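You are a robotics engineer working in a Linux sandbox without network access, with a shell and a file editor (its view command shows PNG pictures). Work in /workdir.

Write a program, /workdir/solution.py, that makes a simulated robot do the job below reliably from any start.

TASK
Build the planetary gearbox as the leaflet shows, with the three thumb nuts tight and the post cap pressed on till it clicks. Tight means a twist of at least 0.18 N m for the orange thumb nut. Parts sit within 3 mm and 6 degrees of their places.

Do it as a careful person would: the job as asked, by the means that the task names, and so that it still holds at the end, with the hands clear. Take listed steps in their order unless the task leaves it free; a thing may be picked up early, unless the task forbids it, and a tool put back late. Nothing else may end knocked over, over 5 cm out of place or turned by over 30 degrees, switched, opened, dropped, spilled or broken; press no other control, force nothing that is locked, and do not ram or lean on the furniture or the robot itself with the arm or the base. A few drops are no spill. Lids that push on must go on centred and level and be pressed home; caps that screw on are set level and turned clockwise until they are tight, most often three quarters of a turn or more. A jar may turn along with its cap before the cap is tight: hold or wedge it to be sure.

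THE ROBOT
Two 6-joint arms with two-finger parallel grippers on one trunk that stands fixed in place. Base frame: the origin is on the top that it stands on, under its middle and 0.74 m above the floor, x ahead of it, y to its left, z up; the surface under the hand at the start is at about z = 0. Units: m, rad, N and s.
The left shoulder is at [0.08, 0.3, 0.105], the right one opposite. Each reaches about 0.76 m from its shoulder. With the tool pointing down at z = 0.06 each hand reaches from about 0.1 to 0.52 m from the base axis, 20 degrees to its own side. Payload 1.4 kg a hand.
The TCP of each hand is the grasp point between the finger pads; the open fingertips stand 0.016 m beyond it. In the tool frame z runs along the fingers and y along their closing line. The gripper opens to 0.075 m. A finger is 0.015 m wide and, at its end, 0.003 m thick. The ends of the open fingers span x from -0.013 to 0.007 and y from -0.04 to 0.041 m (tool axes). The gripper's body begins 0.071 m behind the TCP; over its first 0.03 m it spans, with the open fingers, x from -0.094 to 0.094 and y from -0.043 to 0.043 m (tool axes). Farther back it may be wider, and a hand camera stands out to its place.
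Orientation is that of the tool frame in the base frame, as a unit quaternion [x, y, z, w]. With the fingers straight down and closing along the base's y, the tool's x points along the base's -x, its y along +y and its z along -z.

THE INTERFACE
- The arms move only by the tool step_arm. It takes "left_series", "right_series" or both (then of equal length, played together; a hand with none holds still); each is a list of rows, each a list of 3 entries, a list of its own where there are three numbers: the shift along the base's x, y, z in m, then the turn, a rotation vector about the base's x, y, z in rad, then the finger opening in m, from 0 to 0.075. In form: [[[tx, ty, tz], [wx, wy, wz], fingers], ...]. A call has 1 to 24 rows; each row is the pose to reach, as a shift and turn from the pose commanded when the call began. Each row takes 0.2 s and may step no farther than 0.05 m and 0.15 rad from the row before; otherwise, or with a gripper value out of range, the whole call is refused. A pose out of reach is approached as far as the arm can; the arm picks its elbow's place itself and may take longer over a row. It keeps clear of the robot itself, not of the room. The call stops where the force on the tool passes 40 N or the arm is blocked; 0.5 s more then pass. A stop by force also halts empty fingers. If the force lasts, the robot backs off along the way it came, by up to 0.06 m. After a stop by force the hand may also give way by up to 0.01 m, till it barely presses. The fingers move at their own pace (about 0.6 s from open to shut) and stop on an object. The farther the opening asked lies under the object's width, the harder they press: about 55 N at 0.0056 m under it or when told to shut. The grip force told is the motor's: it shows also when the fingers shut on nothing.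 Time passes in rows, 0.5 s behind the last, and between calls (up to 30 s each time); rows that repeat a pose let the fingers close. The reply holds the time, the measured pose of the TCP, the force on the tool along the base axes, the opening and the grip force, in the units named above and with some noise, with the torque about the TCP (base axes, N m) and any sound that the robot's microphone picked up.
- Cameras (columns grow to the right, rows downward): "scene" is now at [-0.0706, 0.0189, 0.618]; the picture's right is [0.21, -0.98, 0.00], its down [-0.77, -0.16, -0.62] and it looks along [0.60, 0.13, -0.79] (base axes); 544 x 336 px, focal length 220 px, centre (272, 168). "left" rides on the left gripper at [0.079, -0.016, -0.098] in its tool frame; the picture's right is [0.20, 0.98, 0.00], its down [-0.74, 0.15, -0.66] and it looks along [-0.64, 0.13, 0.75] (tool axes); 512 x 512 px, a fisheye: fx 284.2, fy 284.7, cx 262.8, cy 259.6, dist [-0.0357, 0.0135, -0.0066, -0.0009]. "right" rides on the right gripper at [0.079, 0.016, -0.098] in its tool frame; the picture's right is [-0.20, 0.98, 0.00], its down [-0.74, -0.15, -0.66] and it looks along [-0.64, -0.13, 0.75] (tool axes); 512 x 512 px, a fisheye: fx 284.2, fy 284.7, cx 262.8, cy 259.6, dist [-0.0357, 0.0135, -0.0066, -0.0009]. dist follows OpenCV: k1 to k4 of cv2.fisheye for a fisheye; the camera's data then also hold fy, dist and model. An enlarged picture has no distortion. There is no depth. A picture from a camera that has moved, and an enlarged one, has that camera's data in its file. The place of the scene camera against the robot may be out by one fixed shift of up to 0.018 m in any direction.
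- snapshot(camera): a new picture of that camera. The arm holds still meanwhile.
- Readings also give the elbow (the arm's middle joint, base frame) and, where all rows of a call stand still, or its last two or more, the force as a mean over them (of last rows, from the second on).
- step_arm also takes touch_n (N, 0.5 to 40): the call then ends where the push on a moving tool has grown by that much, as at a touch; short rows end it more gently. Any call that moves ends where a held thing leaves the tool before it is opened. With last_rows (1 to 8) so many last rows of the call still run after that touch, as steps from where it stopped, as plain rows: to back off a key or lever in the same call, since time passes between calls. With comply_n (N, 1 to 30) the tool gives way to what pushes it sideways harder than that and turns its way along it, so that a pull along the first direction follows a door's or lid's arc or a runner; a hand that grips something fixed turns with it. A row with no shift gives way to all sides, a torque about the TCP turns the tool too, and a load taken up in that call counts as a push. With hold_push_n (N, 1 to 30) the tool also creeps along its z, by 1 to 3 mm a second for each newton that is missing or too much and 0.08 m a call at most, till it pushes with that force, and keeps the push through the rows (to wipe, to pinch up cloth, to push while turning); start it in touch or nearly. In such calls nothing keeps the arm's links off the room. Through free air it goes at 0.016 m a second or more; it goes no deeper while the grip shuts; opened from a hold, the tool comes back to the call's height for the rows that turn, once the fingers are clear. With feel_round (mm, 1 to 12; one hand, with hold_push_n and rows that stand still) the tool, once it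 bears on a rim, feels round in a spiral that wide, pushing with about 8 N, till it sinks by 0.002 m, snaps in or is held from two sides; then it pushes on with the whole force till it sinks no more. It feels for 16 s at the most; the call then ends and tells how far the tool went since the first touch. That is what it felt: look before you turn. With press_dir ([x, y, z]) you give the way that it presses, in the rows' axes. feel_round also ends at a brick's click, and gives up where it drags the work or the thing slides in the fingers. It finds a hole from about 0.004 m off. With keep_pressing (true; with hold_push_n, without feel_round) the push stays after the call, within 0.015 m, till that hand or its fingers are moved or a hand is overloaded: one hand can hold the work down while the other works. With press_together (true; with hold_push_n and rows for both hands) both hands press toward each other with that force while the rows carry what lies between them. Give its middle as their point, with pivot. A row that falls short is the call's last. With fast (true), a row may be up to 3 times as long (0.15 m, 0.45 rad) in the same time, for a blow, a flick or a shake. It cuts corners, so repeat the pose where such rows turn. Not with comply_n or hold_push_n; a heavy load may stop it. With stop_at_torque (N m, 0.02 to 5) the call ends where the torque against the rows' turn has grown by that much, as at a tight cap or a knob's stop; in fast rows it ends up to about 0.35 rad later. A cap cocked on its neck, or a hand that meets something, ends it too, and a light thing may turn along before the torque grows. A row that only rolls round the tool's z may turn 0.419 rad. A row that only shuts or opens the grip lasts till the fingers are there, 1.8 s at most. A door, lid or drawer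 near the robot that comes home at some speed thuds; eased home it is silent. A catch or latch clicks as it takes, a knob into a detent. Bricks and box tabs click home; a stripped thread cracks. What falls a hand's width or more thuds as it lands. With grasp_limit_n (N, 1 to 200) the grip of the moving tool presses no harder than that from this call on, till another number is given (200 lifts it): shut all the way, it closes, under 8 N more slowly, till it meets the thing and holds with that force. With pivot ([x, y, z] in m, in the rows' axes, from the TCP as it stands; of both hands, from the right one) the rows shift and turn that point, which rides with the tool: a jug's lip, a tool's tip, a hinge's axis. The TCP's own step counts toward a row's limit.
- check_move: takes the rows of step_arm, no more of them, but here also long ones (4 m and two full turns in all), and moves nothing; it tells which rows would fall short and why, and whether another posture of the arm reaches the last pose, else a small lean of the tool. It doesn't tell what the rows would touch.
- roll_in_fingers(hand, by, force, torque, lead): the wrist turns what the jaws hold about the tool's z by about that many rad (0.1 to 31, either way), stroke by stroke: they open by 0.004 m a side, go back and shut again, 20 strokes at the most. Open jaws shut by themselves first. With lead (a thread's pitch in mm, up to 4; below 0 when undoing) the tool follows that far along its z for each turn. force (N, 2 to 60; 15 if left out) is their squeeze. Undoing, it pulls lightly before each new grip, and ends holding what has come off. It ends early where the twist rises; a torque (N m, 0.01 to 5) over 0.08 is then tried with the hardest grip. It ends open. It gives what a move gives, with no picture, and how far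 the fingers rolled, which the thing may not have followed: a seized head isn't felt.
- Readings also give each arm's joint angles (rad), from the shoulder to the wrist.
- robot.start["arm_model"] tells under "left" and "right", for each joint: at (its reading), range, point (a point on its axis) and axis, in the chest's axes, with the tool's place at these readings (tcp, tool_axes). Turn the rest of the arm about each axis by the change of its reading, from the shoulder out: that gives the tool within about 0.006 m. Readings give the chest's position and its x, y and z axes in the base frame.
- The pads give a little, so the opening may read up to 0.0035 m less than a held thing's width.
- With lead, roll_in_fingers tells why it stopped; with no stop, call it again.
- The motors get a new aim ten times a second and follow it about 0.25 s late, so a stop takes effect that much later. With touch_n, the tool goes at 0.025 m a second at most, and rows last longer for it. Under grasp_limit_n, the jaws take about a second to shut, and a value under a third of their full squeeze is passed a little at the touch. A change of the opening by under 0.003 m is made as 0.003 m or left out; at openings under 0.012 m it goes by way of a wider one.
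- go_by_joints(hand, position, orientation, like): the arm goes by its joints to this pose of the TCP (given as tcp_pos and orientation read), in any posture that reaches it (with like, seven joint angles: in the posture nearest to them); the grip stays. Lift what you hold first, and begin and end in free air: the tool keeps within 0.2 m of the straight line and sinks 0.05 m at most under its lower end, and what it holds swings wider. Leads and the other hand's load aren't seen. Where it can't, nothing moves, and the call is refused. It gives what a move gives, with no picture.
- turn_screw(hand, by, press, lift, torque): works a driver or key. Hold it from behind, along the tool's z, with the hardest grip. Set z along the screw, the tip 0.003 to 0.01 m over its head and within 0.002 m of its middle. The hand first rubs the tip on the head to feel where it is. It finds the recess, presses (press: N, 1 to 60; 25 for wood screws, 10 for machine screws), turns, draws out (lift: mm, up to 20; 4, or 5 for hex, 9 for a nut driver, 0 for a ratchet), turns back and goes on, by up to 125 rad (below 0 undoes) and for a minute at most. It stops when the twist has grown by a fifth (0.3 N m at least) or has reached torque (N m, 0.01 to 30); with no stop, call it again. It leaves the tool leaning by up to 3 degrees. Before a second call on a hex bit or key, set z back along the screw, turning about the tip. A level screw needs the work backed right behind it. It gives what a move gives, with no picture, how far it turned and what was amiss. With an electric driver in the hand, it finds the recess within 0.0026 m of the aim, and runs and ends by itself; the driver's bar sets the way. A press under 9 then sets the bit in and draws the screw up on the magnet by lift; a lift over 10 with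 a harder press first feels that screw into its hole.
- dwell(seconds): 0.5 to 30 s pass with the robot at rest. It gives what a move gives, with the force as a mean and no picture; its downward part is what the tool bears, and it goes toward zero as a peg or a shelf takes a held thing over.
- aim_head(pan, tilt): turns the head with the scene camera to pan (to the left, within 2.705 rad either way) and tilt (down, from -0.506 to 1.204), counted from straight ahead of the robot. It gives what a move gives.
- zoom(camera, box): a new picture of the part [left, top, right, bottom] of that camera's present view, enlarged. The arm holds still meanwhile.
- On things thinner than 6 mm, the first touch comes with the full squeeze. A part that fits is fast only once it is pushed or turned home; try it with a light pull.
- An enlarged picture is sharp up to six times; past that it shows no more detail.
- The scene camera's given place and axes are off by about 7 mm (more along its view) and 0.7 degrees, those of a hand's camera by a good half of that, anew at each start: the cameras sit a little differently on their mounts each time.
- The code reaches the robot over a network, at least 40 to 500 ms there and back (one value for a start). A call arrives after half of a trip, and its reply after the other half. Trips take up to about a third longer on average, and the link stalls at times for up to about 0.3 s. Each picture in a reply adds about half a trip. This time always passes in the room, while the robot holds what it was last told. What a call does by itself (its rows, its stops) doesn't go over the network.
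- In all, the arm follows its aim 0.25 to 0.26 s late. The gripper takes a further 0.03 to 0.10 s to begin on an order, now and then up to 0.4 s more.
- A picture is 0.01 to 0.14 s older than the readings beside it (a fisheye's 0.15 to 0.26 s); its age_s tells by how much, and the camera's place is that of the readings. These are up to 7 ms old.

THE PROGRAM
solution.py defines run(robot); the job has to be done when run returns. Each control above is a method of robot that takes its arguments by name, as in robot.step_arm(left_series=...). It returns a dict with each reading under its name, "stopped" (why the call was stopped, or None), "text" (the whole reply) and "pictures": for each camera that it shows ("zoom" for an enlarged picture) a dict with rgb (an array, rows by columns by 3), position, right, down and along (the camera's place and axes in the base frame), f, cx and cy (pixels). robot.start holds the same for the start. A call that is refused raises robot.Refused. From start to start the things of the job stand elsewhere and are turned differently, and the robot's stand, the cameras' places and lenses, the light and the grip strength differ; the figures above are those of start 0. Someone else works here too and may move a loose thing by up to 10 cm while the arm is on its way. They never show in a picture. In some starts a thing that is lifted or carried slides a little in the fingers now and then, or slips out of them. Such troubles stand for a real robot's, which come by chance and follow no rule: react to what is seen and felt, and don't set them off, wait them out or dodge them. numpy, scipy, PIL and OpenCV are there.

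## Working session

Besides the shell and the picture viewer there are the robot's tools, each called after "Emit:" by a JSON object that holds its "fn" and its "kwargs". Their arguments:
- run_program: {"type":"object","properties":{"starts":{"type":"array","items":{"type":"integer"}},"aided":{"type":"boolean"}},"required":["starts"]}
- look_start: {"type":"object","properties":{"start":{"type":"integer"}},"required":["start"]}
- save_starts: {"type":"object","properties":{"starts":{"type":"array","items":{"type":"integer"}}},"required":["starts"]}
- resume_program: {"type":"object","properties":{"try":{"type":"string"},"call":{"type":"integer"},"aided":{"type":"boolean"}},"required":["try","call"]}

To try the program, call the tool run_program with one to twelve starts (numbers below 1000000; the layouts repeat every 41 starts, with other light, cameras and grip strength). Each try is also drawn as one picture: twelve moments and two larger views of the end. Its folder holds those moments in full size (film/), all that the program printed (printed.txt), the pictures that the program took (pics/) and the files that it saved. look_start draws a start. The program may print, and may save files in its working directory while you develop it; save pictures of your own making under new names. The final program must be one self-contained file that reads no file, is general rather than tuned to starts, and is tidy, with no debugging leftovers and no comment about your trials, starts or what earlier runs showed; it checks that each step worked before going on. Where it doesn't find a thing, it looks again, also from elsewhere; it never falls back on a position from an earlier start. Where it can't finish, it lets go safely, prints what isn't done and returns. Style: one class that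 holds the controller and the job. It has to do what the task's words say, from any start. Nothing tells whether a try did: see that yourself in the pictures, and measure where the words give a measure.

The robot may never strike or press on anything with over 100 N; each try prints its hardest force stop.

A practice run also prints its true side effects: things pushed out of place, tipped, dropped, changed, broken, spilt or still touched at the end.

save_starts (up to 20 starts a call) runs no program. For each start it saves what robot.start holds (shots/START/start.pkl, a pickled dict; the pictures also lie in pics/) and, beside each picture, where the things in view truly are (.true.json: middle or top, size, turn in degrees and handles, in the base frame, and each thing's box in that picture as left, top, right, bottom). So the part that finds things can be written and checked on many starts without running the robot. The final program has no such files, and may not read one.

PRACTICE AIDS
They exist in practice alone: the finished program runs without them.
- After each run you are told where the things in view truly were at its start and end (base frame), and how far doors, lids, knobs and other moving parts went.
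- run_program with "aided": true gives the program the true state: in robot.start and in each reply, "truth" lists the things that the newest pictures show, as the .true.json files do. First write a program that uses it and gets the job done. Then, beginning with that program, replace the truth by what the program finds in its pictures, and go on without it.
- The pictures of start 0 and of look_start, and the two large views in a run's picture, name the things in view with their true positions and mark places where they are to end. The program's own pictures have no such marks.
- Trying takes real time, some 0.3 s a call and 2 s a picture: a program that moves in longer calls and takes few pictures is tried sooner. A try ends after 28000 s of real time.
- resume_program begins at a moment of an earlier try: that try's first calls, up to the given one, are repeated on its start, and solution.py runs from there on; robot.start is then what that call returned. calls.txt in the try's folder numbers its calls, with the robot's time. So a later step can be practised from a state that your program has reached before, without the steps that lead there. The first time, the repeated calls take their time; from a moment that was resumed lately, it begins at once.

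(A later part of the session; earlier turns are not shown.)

```bash
cd /workdir; cat src/g_room.py src/h_find.py src/i_kinds.py
```

```text
# ---------------------------------------------------------------- clearance

def table_spots(near, far, right, left):
    return np.stack(np.meshgrid(np.arange(near, far, 0.035), np.arange(right, left, 0.035), 0), -1).reshape(-1, 3)


def relief(bodies, centre, half, cell):
    """For each millimetre of height, the level distance to anything that high, round a centre."""
    low, count = np.asarray(centre[:2]) - half, int(2 * half / cell)
    heights = np.zeros((count, count), np.uint8)
    for model, frame in bodies:
        points = apply(frame, model.skin)
        index = np.floor((points[:, :2] - low) / cell).astype(int)
        inside = np.all((index >= 0) & (index < count), 1)
        np.maximum.at(heights, tuple(index[inside].T), np.clip(np.rint(points[inside, 2] / MM), 0, 250).astype(np.uint8))
    heights = cv2.morphologyEx(heights, cv2.MORPH_CLOSE, np.ones((2, 2), np.uint8), borderValue=0)
    levels = np.unique(heights)
    layers = [cv2.distanceTransform(np.uint8(heights <= level), cv2.DIST_L2, 5) for level in levels]
    return SimpleNamespace(low=low, cell=cell, layers=(np.minimum(layers, 0.05 / cell) - 0.5) * cell,
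                           layer_at=np.searchsorted(levels, np.arange(256), 'right') - 1)


def room_in(land, points):
    """The least level distance from some points to the things that reach as high as they are."""
    index = np.clip(((points[:, :2] - land.low) / land.cell).astype(int), 0, land.layers.shape[1] - 1)
    layer = land.layer_at[np.clip(points[:, 2] / MM, 0, 255).astype(int)]
    return float(land.layers[layer, index[:, 0], index[:, 1]].min())


HAND_BALLS = np.array([[-44, 0, -115, 34], [-44, 0, -165, 38], [-68, 30, -72, 34], [-68, -30, -72, 34],
                       [-18, 32, -68, 32], [-18, -32, -68, 32], [-15, 0, -25, 36], [0, 0, 0, 20], [35, 0, -120, 18]]) * MM


def arm_balls(shape, angles):
    """Rows of x, y, z and radius that hold the foot and the upper arm, the forearm, and the hand of an arm."""
    shoulder, elbow, pitch, _, tool = shape.stand @ np.array(link_frames(shape, angles * shape.gain + shape.offset))
    column = [[*shape.foot[:2], z, 0.048] for z in (0.03, 0.07, 0.11)]
    column += [[*shape.foot[:2] + (0, y), 0, 0.036] for y in (-0.075, -0.04, 0.04, 0.075)]
    upper = np.linspace([*shoulder[:3, 3], 0.036], [*elbow[:3, 3], 0.046], 7)
    fore = np.linspace([*apply(elbow, (-0.045, 0, 0)), 0.048], [*pitch[:3, 3], 0.042], 7)
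    motor = [[*apply(pitch, (out, 0, shape.wrist)), 0.04] for out in (-0.065, 0)]
    camera = [[*apply(tool @ shape.camera, (0, 0, -0.015)), 0.022]]
    return np.r_[column, upper], fore, np.r_[motor, np.c_[apply(tool, HAND_BALLS[:, :3]), HAND_BALLS[:, 3]], camera]


def ball_gap(some, others):
    return np.min(np.linalg.norm(some[:, None, :3] - others[:, :3], axis=2) - some[:, None, 3] - others[:, 3])


def wrist_place(shape, angles):
    """The wrist's level distance from the foot, and its height."""
    wrist = link_frames(shape, angles)[3][:3, 3]
    return np.linalg.norm((wrist - shape.foot)[:2]), wrist[2]


def with_wrist_at(shape, angles, out, height):
    """A posture like the given one, with the wrist at that distance from the foot and that height, or None."""
    for pitch in np.arange(min(angles[1:4].sum(), np.pi), 2.0, -0.08):
        rotation = turn((0, pitch, 0))
        lifted = backward(shape, pose(np.r_[shape.foot[:2] + (out, 0), height] + rotation @ shape.hand, rotation))
        if lifted is not None and joint_room(shape, lifted) > 0.05:
            return np.r_[angles[0], lifted[1:4], angles[4:]]
    return None


def along_path(corners):
    """A function from 0 to 1 that runs through some postures."""
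    corners = np.array(corners)
    marks = np.r_[0, np.cumsum(np.linalg.norm(np.diff(corners, axis=0) * JOINT_WEIGHT, axis=1) + 1e-6)]
    return lambda share: np.array([np.interp(share * marks[-1], marks, column) for column in corners.T])


# ---------------------------------------------------------------- finding parts by their colours
# A colour is the logarithm of red over green, of blue over green and of green, against the mat's; with deviations.

COLOURS = {
    'mat': ((0, 0, -0.1), (0.03, 0.03, 0.35)),
    'wood': ((0.2, -0.24, -0.2), (0.035, 0.055, 0.4)),
    'plain': ((0.1, -0.085, -0.4), (0.035, 0.05, 0.5)),
    'blue': ((-0.28, 0.38, -1.0), (0.12, 0.12, 0.45)),
    'yellow': ((0.27, -0.9, -0.3), (0.07, 0.2, 0.4)),
    'green': ((-0.42, -0.44, -0.5), (0.16, 0.14, 0.45)),
    'orange': ((0.68, -0.65, -0.5), (0.13, 0.2, 0.35)),
    'red': ((0.8, -0.14, -1.1), (0.22, 0.1, 0.45)),
}
LABELS = {name: number for number, name in enumerate([*COLOURS, 'dark'])}


def surroundings(values, size):
    """The median round each cell of a map, over a square of that many cells."""
    coarse = np.uint8(np.clip(values[::2, ::2] * 50 + 128, 0, 255))
    return (cv2.resize(cv2.medianBlur(coarse, int(size / 4) * 2 + 1), values.shape[::-1]) - 127.5) / 50


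def colour_labels(shades, cell):
    """For each cell of a map, the number of its colour. Plain and dark are also judged against the surroundings."""
    red, green, blue = cv2.split(shades)
    labels = np.argmin([sum(((channel - middle) / spread) ** 2 / 2 + float(np.log(spread)) for channel, middle, spread
                            in zip((red - green, blue - green, green), *colour)) for colour in COLOURS.values()], 0)
    paler = red - blue < surroundings(red - blue, 0.07 / cell) - 0.07
    labels[paler & (labels == LABELS['wood'])] = LABELS['plain']
    shade = surroundings(green, 0.07 / cell) - green
    labels[(shade > 0.15) & (red - green > 0.025) & (labels == LABELS['mat'])] = LABELS['plain']
    labels[(shade > np.where(labels == LABELS['plain'], 0.45, 0.7)) & (labels <= LABELS['plain'])] = LABELS['dark']
    return labels


def floor_map(view, tint, centre, half, cell, blockers):
    """The colours of a view, cast onto the table round a centre. What is hidden or out of view is -1."""
    low, steps = np.asarray(centre[:2]) - half, np.arange(int(2 * half / cell)) * cell
    ground = np.stack(np.broadcast_arrays(low[0] + steps[:, None], low[1] + steps, 0.0), -1)
    local = apply(inverse(view.frame), ground)
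    pixels = project(view.picture, local)
    shown = (unit(local)[..., 2] > 0.55) & np.all((pixels >= 0) & (pixels < view.size), -1)
    coarse = ground[::4, ::4]
    free = np.uint8(unhidden(view, coarse.reshape(-1, 3), blockers).reshape(coarse.shape[:2]))
    shown &= cv2.erode(free, np.ones((2, 2)), anchor=(0, 0)).repeat(4, 0).repeat(4, 1)[:len(steps), :len(steps)] > 0
    labels = colour_labels(sample(log_colours(view.picture, 0.8), pixels) - tint.astype(np.float32), cell)
    return SimpleNamespace(low=low, cell=cell, eye=view.frame[:3, 3], labels=np.where(shown, labels, -1))


def shadow_match(floor, signs, kind, frame, reach):
    """Slide a part's outline, as cast onto the table, over the map. Returns how well it fits at best, and where."""
    points = apply(frame, kind.dots)
    cast = floor.eye[:2] + (points[:, :2] - floor.eye[:2]) * floor.eye[2] / (floor.eye[2] - points[:, 2:])
    cells = np.rint((cast - floor.low) / floor.cell).astype(int)
    band, slack = int(np.ceil(4 * MM / floor.cell)), int(reach / floor.cell)
    corner = cells.min(0) - band - 1
    shadow = np.zeros(cells.max(0) - corner + band + 2, np.uint8)
    shadow[tuple((cells - corner).T)] = 1
    shadow = cv2.morphologyEx(shadow, cv2.MORPH_CLOSE, np.ones((3, 3), np.uint8))
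    around = cv2.dilate(shadow, cv2.getStructuringElement(cv2.MORPH_ELLIPSE, (2 * band + 1,) * 2)) - shadow
    template = (0.6 * shadow / shadow.sum() - 0.4 * around / around.sum()).astype(np.float32)
    shift = np.float32([[1, 0, slack - corner[1]], [0, 1, slack - corner[0]]])
    window = cv2.warpAffine(signs, shift, (shadow.shape[1] + 2 * slack, shadow.shape[0] + 2 * slack))
    scores = cv2.matchTemplate(window, template, cv2.TM_CCORR)
    best = np.array(np.unravel_index(np.argmax(scores), scores.shape))
    return scores.max(), pose(np.r_[(best - slack) * floor.cell * (1 - kind.height / 2 / floor.eye[2]), 0]) @ frame


def sightings(floor, kind, rest):
    """Scores and poses of what looks like this kind of part, resting in this way, on a map; the best first."""
    own = np.isin(floor.labels, [LABELS[name] for name in kind.colours])
    signs = np.where(floor.labels < 0, 0, 2 * own - 1).astype(np.float32)
    key = np.uint8(own if kind.colours[0] == 'plain' else floor.labels == LABELS[kind.colours[0]])
    key = cv2.morphologyEx(cv2.morphologyEx(key, cv2.MORPH_CLOSE, np.ones((2, 2))), cv2.MORPH_OPEN,
                           np.ones((int(np.ceil(kind.thinnest / floor.cell)),) * 2))
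    _, _, stats, centres = cv2.connectedComponentsWithStats(key)
    areas, found = stats[1:, 4] * floor.cell ** 2 / kind.area, []
    period = FULL if on_its_side(rest) else kind.outline_period
    for centre in centres[1:][(areas > 0.15) & (areas < 8)]:
        spot = floor.low + centre[::-1] * floor.cell
        spot += (floor.eye[:2] - spot) * kind.height / 3 / floor.eye[2]
        score, frame = max((shadow_match(floor, signs, kind, upright(*spot, 0, yaw) @ rest, 0.01 + 0.5 * kind.radius)
                            for yaw in np.arange(0, period or 0.1, 0.2)), key=lambda match: match[0])
        if score > 0.25:
            found.append(max((shadow_match(floor, signs, kind, nudged(frame, yaw * np.eye(6)[5]), 0.008)
                              for yaw in (np.linspace(-0.15, 0.15, 7) if period else [0.0])), key=lambda match: match[0]))
    return sorted(found, key=lambda match: -match[0])


# ---------------------------------------------------------------- the kinds of parts and the leaflet's steps

AROUND, BOTH_WAYS = np.arange(24) * FULL / 24, (0, np.pi)
GEARS, DRIVERS = ('planet', 'sun'), ('sun', 'crank')
PICK_SLACK, REGRIP_SLACK, RELEASE_SLACK, SWEEP = 0.012, 0.007, 0.005, 0.015
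SHOULDER = 0.0117  # The crank may tip over the sun's shoulder until the cap holds it down.
TILTS, RIGHTING_TILTS = (0.15, 0.0, 0.3, 0.45, 0.6, 0.78, -0.15, -0.3), (0.78, 0.62, 0.4, 0.15, -0.15, -0.4, -0.56)
# How a fallen part can lie: its tilt and the bearing of the side that is down, in degrees.
FALLEN = {'bearing': [(90, 0)], 'carrier': [(100.5, 90)], 'planet': [(90, 15), (119.5, 15), (180, 0)],
          'sun': [(99.5, 0)], 'nut': [(39.3, 0), (90, 0), (180, 0)],
          'crank': [(90, 76.8), (90, 283.2), (150, 172), (150, 188)], 'cap': [(90, 0), (180, 0)]}
# Where a fallen part is taken: a point and the width there, in mm.
WAISTS = {'bearing': ((0, 0, 4.5), 30), 'carrier': ((0, -28, 5), 16), 'planet': ((0, 0, 8.5), 33.3),
          'sun': ((0, 0, 30), 23), 'nut': ((0, 0, 10.7), 25.5), 'crank': ((35, 0, 25), 15), 'cap': ((0, 0, 8), 20)}
# Name, place on the base, height of the seat and height at which the part meets its pin; in mm.
STEPS = [('bearing', (0, 0), 10, POST_TOP), ('carrier', (0, 0), 19, POST_TOP), ('ring', (0, 0), 10, STUD_TOP),
         *[('planet', pin, 26.5, 19 + PIN_TOP) for pin in PINS], ('sun', (0, 0), 26.5, POST_TOP),
         ('cover', (0, 0), 58, STUD_TOP), *[('nut', stud, 66, STUD_TOP) for stud in STUDS],
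         ('crank', (0, 0), 67.5, 76.5), ('cap', (0, 0), 79, POST_TOP)]


def grip_places():
    """For each kind: the spot between the pads, the hand's heading, the width, the fingertips' height and a cost."""
    def round_grips(width, floor):
        return [((0, 0), yaw, width, floor, 0) for yaw in AROUND]

    def across_arms(radius, phase, cost):
        return [(polar(radius, arm), arm + way, 16, 1.3, cost) for arm in THIRDS + phase for way in BOTH_WAYS]

    return {
        'base': [], 'bearing': round_grips(30, 1.5), 'planet': round_grips(18, 15.5), 'sun': round_grips(23, 29),
        'nut': round_grips(25.5, 5.5), 'cap': round_grips(20, 3), 'cover': across_arms(32, 0, 0),
        'carrier': [(polar(-12, arm), arm + np.pi / 2 + way, 52, 1.3, 0) for arm in THIRDS for way in BOTH_WAYS]
        + across_arms(20, np.pi, 0.8),
        'ring': [(stud, at + way + yaw + np.pi / 2, 16.9, 32.7, 0.8 * abs(yaw)) for stud, at in zip(STUDS, THIRDS)
                 for way in BOTH_WAYS for yaw in np.linspace(-0.75, 0.75, 7)],
        'crank': [((0, 0), yaw + way, 31, 1.5, 0.3 * abs(yaw)) for yaw in np.linspace(-0.6, 0.6, 7) for way in BOTH_WAYS]}


def make_grip(spot, yaw, width, floor, cost, tilt):
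    """A grip, with the tool's pose in the part's frame."""
    rotation, pinch = hand_pose((0, 0, 0), yaw, tilt)[:3, :3], np.array([0.5 + 5 * tilt, 0, 12])
    height = floor + 3.5 * np.cos(tilt) + ((7 if tilt > 0 else -4.5) - pinch[0]) * np.sin(tilt)
    return SimpleNamespace(tool=pose((np.r_[spot, height] - rotation @ pinch) * MM, rotation), width=width * MM,
                           aside=0.0, cost=cost + 1.5 * abs(tilt - TILTS[0]) + 2 * max(-tilt, 0))


def opening_for(grip, slack):
    return grip.width + 2 * abs(grip.aside) + slack


def sweeping_grips(kind):
    """Grips that begin off to one side, so that one finger sweeps the part to the middle as the hand shuts."""
    grips = [SimpleNamespace(tool=grip.tool @ pose((0, aside, 0)), width=grip.width, aside=aside, cost=grip.cost + 2.5)
             for grip in kind.grips for aside in (-SWEEP, SWEEP)]
    return [grip for grip in grips if opening_for(grip, PICK_SLACK) <= OPEN]


def righting_grips(kind, frame, gripper):
    """Grips on a fallen part whose closing line is level and square to the part's axis."""
    waist, width = WAISTS[kind.name]
    *spot, height = apply(frame, np.multiply(waist, MM)) / MM
    yaws = np.arctan2(frame[1, 2], frame[0, 2]) + (np.array(BOTH_WAYS) if on_its_side(frame) else AROUND)
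    grips = [make_grip(spot, yaw, width, max(height - 7, 1.5), 0, tilt) for yaw in yaws for tilt in RIGHTING_TILTS]
    for grip in grips:
        grip.tool = inverse(frame) @ grip.tool
        grip.cost = 3 * abs(np.arctan2(-grip.tool[2, 0], -grip.tool[2, 2]) - 0.11)
    return [grip for grip in grips if not filled(kind.model, apply(grip.tool, hand_points(gripper, grip.width + 2 * MM))).any()]


def lowest(model, frame):
    return apply(frame, model.points)[:, 2].min()


def fallen_pose(model, tilt, bearing):
    """The pose of a part that lies like this, with its middle over the origin."""
    frame = pose(rotation=turn((0, np.radians(tilt), 0)) @ turn((0, 0, -np.radians(bearing))))
    return pose(-np.r_[apply(frame, model.skin.mean(0))[:2], lowest(model, frame)]) @ frame


def make_kinds():
    """What is known of each kind of part. Its outline repeats after one turn, and its details after another."""
    plain, third = ['plain', 'dark'], FULL / 3
    looks = {'base': (plain, 20, FULL / 4, FULL), 'bearing': (['red', *plain], 1, 0, 0),
             'carrier': (['yellow', 'plain'], 3, third, third), 'ring': (['blue'], 3, third, third),
             'planet': (plain, 7, 0, FULL / 12), 'sun': (['red'], 8, 0, FULL / 4), 'cover': (plain, 4, third, third),
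             'nut': (['orange'], 4, 0, 0), 'crank': (['green'], 3, FULL, FULL), 'cap': (['dark'], 7, 0, 0)}
    trials = {name: [upright(0, 0, 0, yaw) for yaw in np.linspace(-0.08, 0.08, 9)] for name in ('carrier', 'ring', 'cover', 'crank')}
    trials['base'] = [upright(0, 9 * MM, 0, yaw + less) @ upright(0, -9 * MM)
                      for yaw in AROUND[::6] for less in np.linspace(-0.06, 0.06, 7)]
    for name, count in (('planet', 6), ('sun', 18), ('nut', 5)):
        trials[name] = [upright(0, 0, 0, np.radians(5 * step)) for step in range(count)]
    leans = [upright(SHOULDER, 0) @ pose(rotation=turn((0, lean, 0))) @ upright(-SHOULDER, 0) for lean in (0, 0.1, 0.2, 0.3)]
    kinds, places = {}, grip_places()
    for name, shape in part_shapes().items():
        colours, thinnest, outline_period, period = looks[name]
        model = make_model(*shape)
        kinds[name] = SimpleNamespace(
            name=name, model=model, colours=colours, thinnest=thinnest * MM, outline_period=outline_period,
            period=period, trials=trials.get(name, [np.eye(4)]), dots=thinned(model.skin, 1.4 * MM),
            area=model.voxels.any(0).sum() * model.cell ** 2, height=model.points[:, 2].max(),
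            radius=np.linalg.norm(model.points[:, :2], axis=1).max(), pressed=name in ('bearing', 'cap'),
            standoff=THREAD * (name == 'nut'), wide=name in ('ring', 'cover'), leans=leans if name == 'crank' else leans[:1],
            grips=[make_grip(*place, tilt) for place in places[name] for tilt in TILTS], middle=model.skin.mean(0),
            rests=[np.eye(4)], falls=[fallen_pose(model, *way) for way in FALLEN.get(name, ())])
    return kinds


def copies(kind, frame):
    """The poses in which a part looks just as it does in this one."""
    yaws = np.arange(0, FULL - 0.01, kind.period) if kind.period else AROUND
    return [frame @ upright(0, 0, 0, yaw) for yaw in yaws]


def copy_like(kind, frame, other):
    """The copy of a pose that is turned most like another pose."""
    yaw = yaw_of(inverse(frame) @ other)
    return frame @ upright(0, 0, 0, yaw - wrapped(yaw, kind.period) if kind.period else yaw)


def raised(frame, height):
    return pose(height * UP) @ frame


def apart(frame, other):
    return np.linalg.norm(frame[:3, 3] - other[:3, 3])


PICK_LIFT, CLEAR_HEIGHT, RELAY_STRAIN, AWKWARD = 0.06, 0.108, 2.0, 3.5
STROKE_SLACK, NUT_SEAT, NUT_LIFT, THREAD, PITCH = 0.014, 0.066, 0.025, 0.006, 0.001
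SEAT_TWIST, TIGHT_TWIST, WIND_PACE, LIGHT_PUSH, FIRM_PUSH, GUARD_ZONE = 0.08, 0.28, 1.2, 9, 33, 0.05
```

```bash
cd /workdir; cat src/p_class.py src/q_travel.py
```

```text
def hurdle(arm):
    """What speaks against an arm: that it has yet to be measured, and that the work lies more to the left."""
    return 1.5 * (arm.tint is None) + 0.3 * (arm.side == 'right')


class Setback(Exception):
    """A move or a step did not go as planned."""


class Failure(Exception):
    """The job cannot go on."""


class GearboxBuilder:
    """Measures the arms and the parts, then puts the gearbox together in the leaflet's order."""

    def __init__(self, robot):
        self.robot = robot
        self.arms = {}
        for side in ('left', 'right'):
            nominal = arm_geometry(robot.start, side)
            angles = backward(nominal, read_pose(robot.start, side))
            self.arms[side] = SimpleNamespace(
                side=side, nominal=nominal, shape=corrected(nominal, np.zeros(len(ERROR_DOUBT))), angles=angles,
                aim=angles.copy(), goal=None, ways=np.zeros(6), opening=OPEN, width=OPEN, held=None, tint=None,
                blank=robot.start['pictures'][side])
            self.arms[side].parked_balls = np.concatenate(arm_balls(self.arms[side].shape, PARKED))
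        self.gripper, self.kinds = make_gripper(), make_kinds()
        self.plate = make_model([prism(boxed(-40, 40, -105, 105), 0, 12)], cell=2.0, spacing=5)
        self.flange = make_model([rod(60, 0, 30)], cell=2.0, spacing=5)
        self.other_kit = make_model([prism(boxed(-340, 0, -200, -80), 0, 36), prism(boxed(-340, 0, -400, -200), 0, 100)],
                                    cell=2.0, spacing=20)
        self.random = np.random.default_rng(1)
        self.mat = self.base = self.grid_shift = self.lost_at = self.threaded = None
        self.loose, self.mounted, self.spoilt, self.strokes = [], [], [], []
        self.clicks = 0

    # ------------------------------------------------------------ moving an arm

    def ask(self, name, **arguments):
        try:
            reply = getattr(self.robot, name)(**arguments)
        except self.robot.Refused as refusal:
            raise Setback('%s was refused: %s' % (name, refusal))
        self.clicks += bool(re.search('heard:.*(click|snap)', reply['text']))
        for side, arm in self.arms.items():
            if side + '_tcp_pos' in reply:
                angles = backward(arm.nominal, read_pose(reply, side))
                arm.angles = arm.angles if angles is None else angles
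                arm.width = reply[side + '_width']
        return reply

    def tool(self, arm):
        return true_tool(arm.shape, arm.angles)

    def posture(self, arm, tool):
        angles = angles_for(arm.shape, tool, 0.0)
        if angles is None:
            raise Setback('a pose is out of reach')
        return angles

    def series(self, arm, aims, opening):
        begin = forward(arm.nominal, arm.aim)
        steps = [difference(forward(arm.nominal, aim), begin).tolist() for aim in aims]
        return {arm.side + '_series': [[step[:3], step[3:], float(opening)] for step in steps]}

    def command(self, arm, aims):
        """Play a series of commanded joint angles. Returns the last reply."""
        for first in range(0, len(aims), 24):
            reply = self.ask('step_arm', **self.series(arm, aims[first:first + 24], arm.opening))
            arm.aim = aims[first:first + 24][-1]
            halted = reply['stopped'] or ('as far as the arm can' in reply['text'] and 'a pose was out of reach')
            if halted:
                arm.aim, arm.goal = arm.angles.copy(), self.tool(arm)
            if arm.held is not None and (arm.width < 0.004 or 'left the tool' in str(halted)):
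                name, self.lost_at, arm.held = arm.held.kind.name, apply(self.tool(arm), arm.held.in_hand[:3, 3]), None
                raise Setback('the %s slipped out of the fingers' % name)
            if halted:
                raise Setback('%s arm: %s' % (arm.side, halted))
        return reply

    def follow(self, arm, path):
        """Run the joints through a series of readings, leading each by its friction."""
        lead, anchor, aims = arm.aim - arm.angles, arm.angles, []
        for angles, onward in zip(path, [*path[1:], path[-1]]):
            way = np.sign(onward - anchor) * (np.abs(onward - anchor) > 0.0004)
            lead = np.where(way == 0, lead, way * np.clip(way * lead, JOINT_PLAY, 1.5 * JOINT_PLAY))
            anchor = np.where(way == 0, anchor, onward)
            aims.append(angles + lead)
        arm.goal, arm.ways = true_tool(arm.shape, path[-1]), np.sign(lead)
        return self.command(arm, aims)

    def paced(self, arm, posture_at, pace=1.0):
        """Readings along a path, a function of 0 to 1, spaced as rows that start and end gently."""
        shares = np.linspace(0, 1, 41)
        tools = [forward(arm.nominal, posture_at(share)) for share in shares]
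        steps = np.array([difference(*pair) for pair in zip(tools[1:], tools)])
        lengths = np.maximum(np.linalg.norm(steps[:, :3], axis=1) / 0.04, np.linalg.norm(steps[:, 3:], axis=1) / 0.115)
        covered = np.r_[0, np.cumsum(lengths / pace + 1e-6)]
        count = int(np.ceil(covered[-1])) + 2
        speeds = np.minimum(np.minimum(np.arange(count) + 1, count - np.arange(count)), 3.0)
        marks = np.r_[0, np.cumsum(speeds)] / speeds.sum() * covered[-1]
        return [posture_at(share) for share in np.interp(marks, covered, shares)]

    def swing(self, arm, *corners):
        """Move the joints evenly from posture to posture, in free air."""
        self.follow(arm, self.paced(arm, along_path([arm.angles, *corners])))
        self.allow_for_sag(arm)

    def allow_for_sag(self, arm):
        """In free air, a lag beyond friction is the arm's sag; later commands carry it along."""
        arm.aim = arm.angles + np.clip(arm.aim - arm.angles, -2.2 * JOINT_PLAY, 2.2 * JOINT_PLAY)

    def glide(self, arm, goal, pace=0.25):
        """Move the tool along a straight line."""
        begin = self.tool(arm)
        step = difference(goal, begin)
        return self.follow(arm, self.paced(arm, lambda share: self.posture(arm, nudged(begin, share * step)), pace))

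    def creep(self, arm, goal, level=0.0, down=None):
        """One short step that also makes up for a share of the last step's level and vertical miss at the held part."""
        point = np.zeros(3) if arm.held is None else arm.held.in_hand[:3, 3]
        wide = arm.held is not None and arm.held.kind.wide
        joints, ways = [0, 1, 2, 5][:3 + wide], arm.ways.copy()
        miss = difference(arm.goal @ pose(point), self.tool(arm) @ pose(point))
        miss *= (level, level, level if down is None else down, 0, 0, level)
        miss = np.clip(miss, -MOST_MISS, MOST_MISS)
        step = self.posture(arm, goal) - self.posture(arm, arm.goal)
        step[joints] += np.linalg.solve(jacobian(arm.shape, arm.angles, point)[np.ix_(joints, joints)], miss[joints])
        ways[joints] = np.where(np.abs(step) > 0.0006, np.sign(step), ways)[joints]
        begin = arm.aim + (ways - arm.ways) * 0.4 * JOINT_PLAY
        arm.goal, arm.ways = goal, ways
        count = max(2, int(np.abs(step).max() / 0.012) + 1)
        return self.command(arm, begin + np.outer(np.arange(1, count + 1) / count, step))

    def relax(self, arm):
        """Take all push and twist off the hand."""
        arm.goal = self.tool(arm)
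        self.command(arm, [arm.angles])

    def set_fingers(self, arm, opening):
        if opening != arm.opening:
            arm.opening = opening
            self.command(arm, [arm.aim])

    def view(self, arm, centre=None, half=0.05):
        """A picture of a hand's camera; with a centre, enlarged to show that much on each side of it."""
        if centre is None:
            picture = self.ask('snapshot', camera=arm.side)['pictures'][arm.side]
        else:
            local = apply(inverse(self.tool(arm) @ arm.shape.camera), centre)
            picture = self.ask('zoom', camera=arm.side, box=zoom_box(arm.blank, local, half))['pictures']['zoom']
        arm.angles = backward(arm.nominal, camera_pose(picture) @ inverse(arm.nominal.camera))
        return make_view(picture, self.tool(arm) @ arm.shape.camera)

    def rest(self):
        """Wait until the pictures show the arm standing still."""
        self.ask('dwell', seconds=0.5)

    # ------------------------------------------------------------ keeping clear

    def other_arm(self, arm):
        return self.arms['left' if arm.side == 'right' else 'right']

    def ready_arms(self):
        return [arm for arm in self.arms.values() if arm.tint is not None]

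    def bodies(self, without=None):
        """Models and poses of the known things on the table."""
        parts = self.loose + ([] if self.base is None else [self.base, *self.mounted, self.threaded])
        return [(part.kind.model, part.pose) for part in parts if part is not None and part is not without]

    def gaps(self, arm, angles, load=np.zeros((0, 4))):
        """About how far an arm in a posture is from the leaflet and the wall, and from the robot's own body."""
        upper, fore, hand = arm_balls(arm.shape, angles)
        hand = np.r_[hand, load]
        moving = np.r_[upper[-3:], fore, hand]
        x, y, z, radius = moving.T
        leaflet = (self.mat.far - x) * 0.94 + z * 0.34 - 0.7 * radius
        wall = self.mat.left + 0.105 - y - radius
        pole = np.hypot(x, y) - radius - np.interp(z, (0.03, 0.12), (0.06, 0.02))
        own = min(pole.min(), ball_gap(hand, upper), ball_gap(moving, self.other_arm(arm).parked_balls))
        return min(leaflet.min(), wall.min()), own

    def barred(self, arm, postures, opening):
        """Which of a series of postures the robot would not go to, while the other arm parks."""
        other = self.other_arm(arm)
        parking = other.aim + np.outer(np.minimum(np.arange(1, len(postures) + 1) / 4, 1), PARKED - other.aim)
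        reply = self.ask('check_move', **self.series(arm, postures, opening), **self.series(other, parking, OPEN))
        rows = re.findall(r'\d+', reply.get(arm.side + ' hand would fall short', '').split('(')[0])
        return np.isin(np.arange(len(postures)) + 1, np.array(rows, int))

    def travel(self, arm, goal):
        """Go to a posture by a way that keeps clear of everything."""
        if goal is not PARKED:
            self.park(self.other_arm(arm))
        points, load = hand_points(self.gripper, arm.width)[::3], np.zeros((0, 3))
        if arm.held is not None:
            load = thinned(apply(arm.held.in_hand, arm.held.kind.model.skin), 6 * MM)
            points, load = np.r_[points, load], thinned(load, 25 * MM)
        land = relief(self.bodies() + self.fixtures(), (0.25, 0.15), 0.7, 4 * MM)

        def gaps(angles):
            tool = true_tool(arm.shape, angles)
            lowered = apply(tool, points) - 0.012 * UP
            balls = np.c_[apply(tool, load), np.full(len(load), 0.01)]
            return np.array([room_in(land, lowered), lowered[:, 2].min() + 0.01, *self.gaps(arm, angles, balls)])

        needed = np.minimum(np.minimum(gaps(arm.angles), gaps(goal)) - 0.002, 0.02)
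        best = (-0.02, None)
        for way in self.ways(arm, goal):
            postures = list(map(along_path([arm.angles, *way, goal]), np.linspace(0.02, 0.98, 40)))
            least = np.min([gaps(angles) for angles in postures], 0)
            margin = np.min(least - needed)
            if margin > best[0] and not (least[3] < GUARD_ZONE and self.barred(arm, postures[1::2], arm.opening).any()):
                best = (margin, way)
            if best[0] >= 0:
                break
        if best[1] is None:
            raise Setback('there is no free way for the %s arm' % arm.side)
        self.swing(arm, *best[1], goal)

    def parked(self, arm):
        return np.abs(arm.angles - PARKED).max() < 0.1

    def park(self, arm):
        if not self.parked(arm):
            self.travel(arm, PARKED)

    def ways(self, arm, goal):
        """Lists of postures to go through, the shorter detours first."""
        yield []
        ends = [arm.angles, goal]
        wrists = [wrist_place(arm.shape, angles) for angles in ends]
        for height, nearest, farthest in ((0.3, 0, 1), (0.33, 0.2, 0.33), (0.38, 0.2, 0.26), (0.42, 0.12, 0.16)):
            lifted = [with_wrist_at(arm.shape, angles, np.clip(out, nearest, farthest), np.clip(z, height, 0.42))
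                      for angles, (out, z) in zip(ends, wrists)]
            if all(angles is not None for angles in lifted):
                yield from (lifted[:1], lifted[1:], [(lifted[0] + lifted[1]) / 2], lifted)

    def fixtures(self):
        """The plates under the arms and the pole, and the room that the other kit takes, as bodies."""
        plates = [(self.plate, upright(*arm.shape.foot[:2])) for arm in self.arms.values()]
        return plates + [(self.flange, np.eye(4)), (self.other_kit, upright(self.mat.far, self.mat.right))]

    # ------------------------------------------------------------ measuring the mat and the arms

    def find_mat(self):
        """Fold the arms away, turn the head to the mat and take its edges, on the safe side."""
        for arm in self.arms.values():
            out, height = wrist_place(arm.shape, arm.angles)
            lifted = with_wrist_at(arm.shape, arm.angles, out - 0.08, height + 0.04)
            self.swing(arm, *([] if lifted is None else [lifted]), np.r_[arm.angles[0], -0.6, 1.6, 1.2, 0, 0], PARKED)
        for pan, tilt in ((0.4, 1.05), (0.1, 0.95), (0.7, 1.0)):
            self.ask('aim_head', pan=pan, tilt=tilt)
            picture = self.ask('snapshot', camera='scene')['pictures']['scene']
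            tint = mat_tint(picture, camera_pose(picture))
            self.mat = None if tint is None else mat_edges([make_view(picture, camera_pose(picture))], tint)
            if self.mat is not None:
                self.mat.far, self.mat.left = self.mat.far - 0.03, self.mat.left - 0.02
                return
        raise Setback('the cutting mat is not to be seen')

    def lookouts(self, arm, spots, farthest, count=1500):
        """Free postures high over the table, and for each which of the spots its camera shows well."""
        postures, shown = [], []
        for _ in range(count):
            heading, out = self.random.uniform(-1.9, 1.9), self.random.uniform(0.19, 0.47)
            position = np.r_[arm.shape.foot[:2] + polar(out, heading), self.random.uniform(0.155, 0.2)]
            tool = hand_pose(position, heading + self.random.uniform(-1.8, 1.8), self.random.uniform(-0.1, 0.5))
            tool = nudged(tool, np.r_[0, 0, 0, self.random.normal(0, 0.1, 3)])
            angles = angles_for(arm.shape, tool, 0.08)
            if angles is None or position[1] < self.mat.right - 0.03:
                continue
            seen = in_clear_view(apply(inverse(tool @ arm.shape.camera), spots), farthest)
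            if seen.any() and min(self.gaps(arm, angles)) > 0.03:
                postures.append(angles)
                shown.append(seen)
        return np.reshape(postures, (-1, 6)), np.reshape(shown, (-1, len(spots)))

    def measuring_postures(self, arm, count):
        """A tour of unlike postures from which the hand's camera sees the mat well."""
        mat = self.mat
        postures, shown = self.lookouts(arm, table_spots(mat.near + 0.03, mat.far, mat.right + 0.03, mat.left), 0.4, 2000)
        postures, chosen = postures[shown.sum(1) >= 20], [USUAL_ANGLES]
        for _ in range(min(count, len(postures))):
            novelty = np.linalg.norm((postures[:, None] - chosen) * (1.5, 1, 1, 1, 1.5, 0.6), axis=2).min(1)
            chosen.append(postures[np.argmax(novelty)])
        tour, chosen = [arm.angles], chosen[1:]
        while chosen:
            tour.append(chosen.pop(np.argmin(np.linalg.norm((np.array(chosen) - tour[-1]) * JOINT_WEIGHT, axis=1))))
        return tour[1:]

    def calibrate(self, arm):
        """Learn from pictures of the grid how an arm and its camera truly stand."""
        span, errors, taken = (self.mat.right + 0.03, self.mat.left + 0.07), np.zeros(len(ERROR_DOUBT)), []
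        for _ in range(3):
            for angles in self.measuring_postures(arm, 12):
                with suppress(Setback):
                    self.travel(arm, angles)
                    self.rest()
                    taken.append(SimpleNamespace(picture=self.view(arm).picture, angles=arm.angles, seen=None))
            for askew in (True, False):
                for shot in taken:
                    if shot.seen is None:
                        shape = corrected(arm.nominal, errors)
                        shot.seen = camera_by_grid(shot.picture, true_tool(shape, shot.angles) @ shape.camera, span, askew)
                pairs = [(shot.angles, shot.seen) for shot in taken if shot.seen is not None]
                if pairs:
                    errors, miss = fit_errors(arm.nominal, pairs, errors)
            if len(pairs) >= 9 and miss < 1.2:
                break
        else:
            raise Setback('the %s arm could not be measured against the mat' % arm.side)
        if self.grid_shift is None:
            self.grid_shift = errors[12:14].copy()
        errors[12:14] = wrapped(errors[12:14] - self.grid_shift, GRID_PITCH * GRID_BOLD)
        arm.shape = corrected(arm.nominal, errors)
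        views = [make_view(shot.picture, true_tool(arm.shape, shot.angles) @ arm.shape.camera) for shot in taken]
        arm.tint = np.median([tint for tint in (mat_tint(view.picture, view.frame) for view in views) if tint is not None], 0)
        if arm.side == 'left':
            self.mat = mat_edges(views, arm.tint) or self.mat
```

```bash
cd /workdir; cat src/r_look.py src/s_plan.py
```

```text
    # ------------------------------------------------------------ finding the parts

    def fingers(self, arm):
        """The fingers as bodies that block the camera's view."""
        return [(model, self.tool(arm) @ pose((0, side * arm.width / 2, 0)))
                for model, side in zip(self.gripper.blockers, (1, -1))]

    def blockers(self, arm, without=None):
        """All that is known to block a hand camera's view."""
        held = [] if arm.held in (None, without) else [(arm.held.kind.model, self.tool(arm) @ arm.held.in_hand)]
        return self.fingers(arm) + held + self.bodies(without)

    def examine(self, arm, kind, guess, part=None):
        """Look closely where a part is thought to be. Returns its pose, or None if it is not there."""
        middle = apply(guess, kind.middle)
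        view = self.view(arm, middle, max(0.05, kind.radius + 0.02))
        others = self.blockers(arm, part)
        floor = floor_map(view, arm.tint, middle, kind.radius + 0.07, 1.2 * MM, others)
        trials = []
        for rest in kind.rests:
            found = [frame for score, frame in sightings(floor, kind, rest)
                     if score > 0.3 and np.linalg.norm(apply(frame, kind.middle) - middle) < 0.03]
            if found and tilt_of(rest) < 0.1:
                trials.append(([found[0] @ trial for trial in kind.trials], 0.35))
            elif found:
                trials += [([found[0] @ inverse(rest) @ upright(0, 0, 0, way + yaw) @ rest for yaw in np.linspace(-0.5, 0.5, 11)],
                            0.42) for way in (AROUND[::4] if on_its_side(rest) else [0])]
        if part is not None:
            trials.append(([guess @ trial for trial in kind.trials] if tilt_of(guess) < 0.1 else [guess], 0.42))
        best = (None, 0.0)
        for frames, needed in trials:
            score, frame = slide(view, kind.model, frames, others, 0.009)
            fallen = on_its_side(frame)
            if fallen:
                frames = [nudged(frame, yaw * np.eye(6)[5]) @ roll for yaw in np.linspace(-0.1, 0.1, 5) for roll in kind.trials]
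                score, frame = slide(view, kind.model, frames, others, 0.004)
            if score < 0.2:
                continue
            doubt = (0.01, 0.01, 0.001 * fallen, 0.05 * fallen, 0.05 * fallen, 0.2)
            frame, confirmed = fit_pose([view], kind.model, frame, doubt, others, (7, 4, 3, 2, 2))
            self.note('examine', kind.name, view, frame, confirmed, others, score, needed)
            expected = part is not None and frame[:3, 2] @ guess[:3, 2] > 0.9
            merit = len(visible_edges(view, kind.model, frame, others)[0]) * (confirmed - 0.3 + 0.06 * expected)
            if confirmed > needed and merit > best[1]:
                best = (frame, merit)
            if confirmed > 0.55 and len(kind.rests) == 1:
                break
        return best[0]

    def lacking(self, kind):
        """How many parts of a kind are not accounted for."""
        known = [self.base, *self.mounted, self.threaded, *self.loose, *[arm.held for arm in self.arms.values()]]
        return max(1, [step[0] for step in STEPS].count(kind.name)) - sum(part is not None and part.kind is kind for part in known)

    def look_round(self, arm, centre, half):
        """Note the parts round a spot that are not known to stand there."""
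        floor = floor_map(self.view(arm), arm.tint, centre, half, 1.5 * MM, self.blockers(arm) + self.fixtures())
        kinds = [kind for kind in self.kinds.values() if self.lacking(kind) > 0 or any(part.kind is kind for part in self.loose)]
        guesses = [(score, guess, kind) for kind in kinds for rest in kind.rests for score, guess in sightings(floor, kind, rest)
                   if score > (0.35 if self.lacking(kind) > 0 else 0.55) and -0.12 < guess[0, 3] < self.mat.far + 0.025
                   and guess[1, 3] < self.mat.left + 0.1]
        examined = []
        for _, guess, kind in sorted(guesses, key=lambda entry: -entry[0] - 3 * entry[2].radius):
            middle = apply(guess, kind.middle) * (1, 1, 0)
            if room_in(relief(self.bodies(), middle, 0.02, 2 * MM), middle[None]) < 0.006 or any(
                    other is kind and np.linalg.norm(spot - middle) < 0.015 for other, spot in examined):
                continue
            examined.append((kind, middle))
            frame = self.examine(arm, kind, guess)
            if frame is None:
                continue
            part = SimpleNamespace(kind=kind, pose=frame, seat=None, in_hand=None)
            if kind.name == 'base':
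                self.base = part
                self.move_base(frame)
                continue
            if self.lacking(kind) <= 0:
                for other in [other for other in self.loose if other.kind is kind and apart(other.pose, frame) < 0.13]:
                    self.confirm(arm, other)
            self.loose.append(part)

    def confirm(self, arm, part):
        """Measure a loose part anew, and forget it if it is gone. Tells whether it is there."""
        frame = self.examine(arm, part.kind, part.pose, part)
        if frame is None:
            self.forget(part)
        else:
            part.pose = copy_like(part.kind, frame, part.pose)
        return frame is not None

    def forget(self, part):
        self.loose, self.lost_at = [other for other in self.loose if other is not part], part.pose[:3, 3]

    def move_base(self, frame):
        self.base.pose = frame
        for part in self.mounted + [self.threaded] * (self.threaded is not None):
            part.pose = frame @ part.seat

    def search(self, done, near=None):
        """Look over the table from ever new places, first round a spot if one is given, until done() holds."""
        mat = self.mat
        spots = table_spots(-0.05, mat.far + 0.04, mat.right - 0.07, mat.left + 0.09)
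        worth = np.where(spots[:, 0] > 0.08, 1.0, 0.3)
        if near is not None:
            worth = worth * (1 + 30 * np.exp(-np.sum((spots - near)[:, :2] ** 2, 1) / 0.1 ** 2))
        for side, farthest in (('left', 0.38), ('left', 0.42), ('right', 0.38), ('left', 0.32)):
            arm, unseen = self.arms[side], worth.copy()
            if done() or (side == 'right' and mat.right > -0.1):
                continue
            self.prepare(arm)
            postures, shown = self.lookouts(arm, spots, farthest)
            while not done() and len(postures) and (shown @ unseen).max() > 0.5:
                best = np.argmax(shown @ unseen)
                unseen[shown[best]] = 0
                with suppress(Setback):
                    self.travel(arm, postures[best])
                    self.rest()
                    self.look_round(arm, spots[shown[best]].mean(0), 0.27)
        return done()

    def prepare(self, arm):
        """Measure an arm before it is first used."""
        if arm.tint is None:
            self.calibrate(arm)

    # ------------------------------------------------------------ choosing grips

    def strain(self, arm, tool, opening, land, lift, least, guarded=True):
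        """How awkward it is to bring the opened hand straight down by lift to a pose; infinite if it cannot be done."""
        postures = [angles_for(arm.shape, raised(tool, height), 0.05) for height in (0, lift)]
        if postures[0] is None or postures[1] is None:
            return np.inf
        points = apply(tool, hand_points(self.gripper, opening))
        room = room_in(land, points)
        if room < least or np.min(points[:, 2] - 0.1 * np.linalg.norm(points - tool[:3, 3], axis=1)) < -3.5 * MM:
            return np.inf
        outer, own = np.min([self.gaps(arm, angles) for angles in postures], 0)
        if outer < 0.004 or own < (-0.025 if guarded else GUARD_ZONE):
            return np.inf
        joints = min(joint_room(arm.shape, angles) for angles in postures)
        tried = sum(np.linalg.norm(difference(tool, other) * (40, 40, 40, 3, 3, 3)) < 1 for other in self.spoilt)
        shortfalls = np.clip([1 - room / (least + 3 * MM), 1 - outer / 0.035, 0.5 - own / 0.07, 1 - joints / 0.2], 0, 1)
        strain = 2.5 * np.sum(shortfalls ** 2) + 0.15 * abs(postures[0][5]) + 0.4 * abs(postures[0][4]) + 2 * tried
        return strain + (self.guard_strain(arm, tool, postures[1], opening) if own < GUARD_ZONE else 0)

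    def guard_strain(self, arm, tool, above, opening):
        """Ask whether the robot lets the hand come down to a pose near its body, and with how much play."""
        shifts = [np.r_[polar(play, way), -play / 2, 0, 0, 0] for play in (3 * MM, 7 * MM) for way in AROUND[::4]]
        around = [angles_for(arm.shape, nudged(tool, shift), 0.0) for shift in shifts]
        outside = with_wrist_at(arm.shape, above, max(0.26, wrist_place(arm.shape, above)[0]), 0.33)
        if outside is None or any(angles is None for angles in around):
            return np.inf
        barred = self.barred(arm, [*np.linspace(arm.aim, outside, 6)[1:], above, *around], opening)
        return np.inf if barred[5:12].any() else 1.5 * barred[12:].any()

    def pick_strains(self, arm, part, frame, wanted=None):
        """The strain of each grip on a part that stands in this pose."""
        land = relief(self.bodies(part) + self.fixtures() + [(part.kind.model, frame)], frame[:3, 3], 0.2, MM)
        return np.array([np.inf if wanted is not None and not wanted[number] else
                         self.strain(arm, frame @ grip.tool, grip.width + PICK_SLACK, land, PICK_LIFT, 2.5 * MM) + grip.cost
                         for number, grip in enumerate(part.kind.grips)])

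    def seat_strains(self, arm, kind, seats):
        """The strain of each grip (rows) at some copies of a seat (columns)."""
        land, known = relief(self.bodies(self.threaded), seats[0][:3, 3], 0.2, MM), {}
        strains = np.zeros((len(kind.grips), len(seats)))
        for column, frame in enumerate(seats):
            for row, grip in enumerate(kind.grips):
                tool = frame @ grip.tool
                key = tuple(np.rint(tool[:3].ravel() * 2000).astype(int))
                if key not in known:
                    known[key] = self.strain(arm, tool, grip.width + RELEASE_SLACK, land, CLEAR_HEIGHT - frame[2, 3], MM)
                strains[row, column] = known[key]
        return strains

    def moves_aside(self, part, grips):
        """Ways to take a part from where it is hard to get at, only to put it down again."""
        land = relief(self.bodies() + self.fixtures(), part.pose[:3, 3], 0.2, MM)
        return [(self.strain(arm, part.pose @ grip.tool, opening_for(grip, PICK_SLACK), land, PICK_LIFT, 2 * MM) + grip.cost
                 + hurdle(arm), arm, grip, None) for arm in self.arms.values() for grip in grips]

    def moves_to_seat(self, part, seat):
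        """Ways to take a standing part to its seat; if these are awkward, also to a free spot first."""
        kind, arms, options = part.kind, list(self.arms.values()), []
        picks = [self.pick_strains(arm, part, part.pose) for arm in arms]
        seats = [self.seat_strains(arm, kind, copies(kind, seat)) for arm in arms]
        for arm, pick, seating in zip(arms, picks, seats):
            row, column = np.unravel_index(np.argmin(pick[:, None] + seating), seating.shape)
            options.append((pick[row] + seating[row, column] + hurdle(arm), arm, kind.grips[row], copies(kind, seat)[column]))
        if min(option[0] for option in options) > AWKWARD and np.min(picks) < np.inf:
            for frame in self.free_spots(part):
                onward = min(np.min(self.pick_strains(arm, part, frame, seating.min(1) < np.inf) + seating.min(1))
                             + hurdle(arm) for arm, seating in zip(arms, seats))
                for arm, pick in zip(arms, picks) if onward < np.inf else ():
                    strains = pick + self.pick_strains(arm, part, frame, pick < np.inf)
                    options.append((0.6 * strains.min() + hurdle(arm) + onward + RELAY_STRAIN, arm,
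                                    kind.grips[np.argmin(strains)], frame))
        return options + (self.moves_aside(part, sweeping_grips(kind)) if np.min(picks) > AWKWARD else [])

    def plan_move(self, part, seat):
        """An arm, a grip and a goal for a part: its seat, a spot on the mat, or None for wherever it can be put down."""
        if tilt_of(part.pose) > 0.1:
            options = self.moves_aside(part, righting_grips(part.kind, part.pose, self.gripper))
        else:
            options = self.moves_to_seat(part, seat)
        strain, arm, grip, goal = min(options, key=lambda option: option[0])
        self.note('plan', part.kind.name, arm.side, strain, goal, part.pose, part.pose @ grip.tool, grip.aside)
        if strain == np.inf:
            self.forget(part)
            raise Setback('no hand can take the %s to its place' % part.kind.name)
        return arm, grip, goal

    def resting_place(self, arm):
        """A free pose on the mat, as near upright as the hand can bring it, in which to let go of the held part."""
        part, land = arm.held, relief(self.bodies() + self.fixtures(), (0.3, 0.15), 0.6, 3 * MM)
        spots = [spot @ upright(0, 0, 0, yaw) for spot in self.free_spots(part, 24) for yaw in AROUND[::3]]
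        axis = part.in_hand[1, :3] * np.copysign(1, -part.in_hand[0, 2])
        for lean in np.arange(0, 3, 0.07):
            leaning = pose(rotation=turn(lean * axis))
            leaning = raised(leaning, -lowest(part.kind.model, leaning))
            if tilt_of(leaning @ inverse(part.in_hand)) < 2.25:
                continue
            frames = [spot @ leaning for spot in spots]
            strains = [self.strain(arm, frame @ inverse(part.in_hand), arm.width + 0.009, land, PICK_LIFT, 5 * MM, False)
                       + lean * abs(frame[:2, 2] @ unit((frame[:3, 3] - arm.shape.foot)[:2])) for frame in frames]
            if min(strains, default=np.inf) < 2.5:
                self.note('resting place', part.kind.name, lean, min(strains), frames[np.argmin(strains)])
                return frames[np.argmin(strains)]
        raise Setback('there is no place to put the %s down' % part.kind.name)

    def free_spots(self, part, count=16):
        """Some poses on the mat in which a part stands clear of all else."""
        mat, land = self.mat, relief(self.bodies(part) + self.fixtures(), (0.3, 0.15), 0.6, 3 * MM)
        frames = [upright(self.random.uniform(max(mat.near - 0.03, 0.15), mat.far - 0.06),
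                          self.random.uniform(mat.right + 0.04, mat.left - 0.06), 0, self.random.uniform(0, FULL))
                  for _ in range(600)]
        rooms = [min(room_in(land, apply(frame, part.kind.dots[::9]) * (1, 1, 0)), 0.03) for frame in frames]
        merits = [room - 0.04 * abs(apart(frame, self.base.pose) - 0.16) - 0.03 * apart(frame, part.pose)
                  for room, frame in zip(rooms, frames)]
        return [frames[number] for number in np.argsort(merits)[::-1][:4 * count:4] if rooms[number] > 0.008]
```

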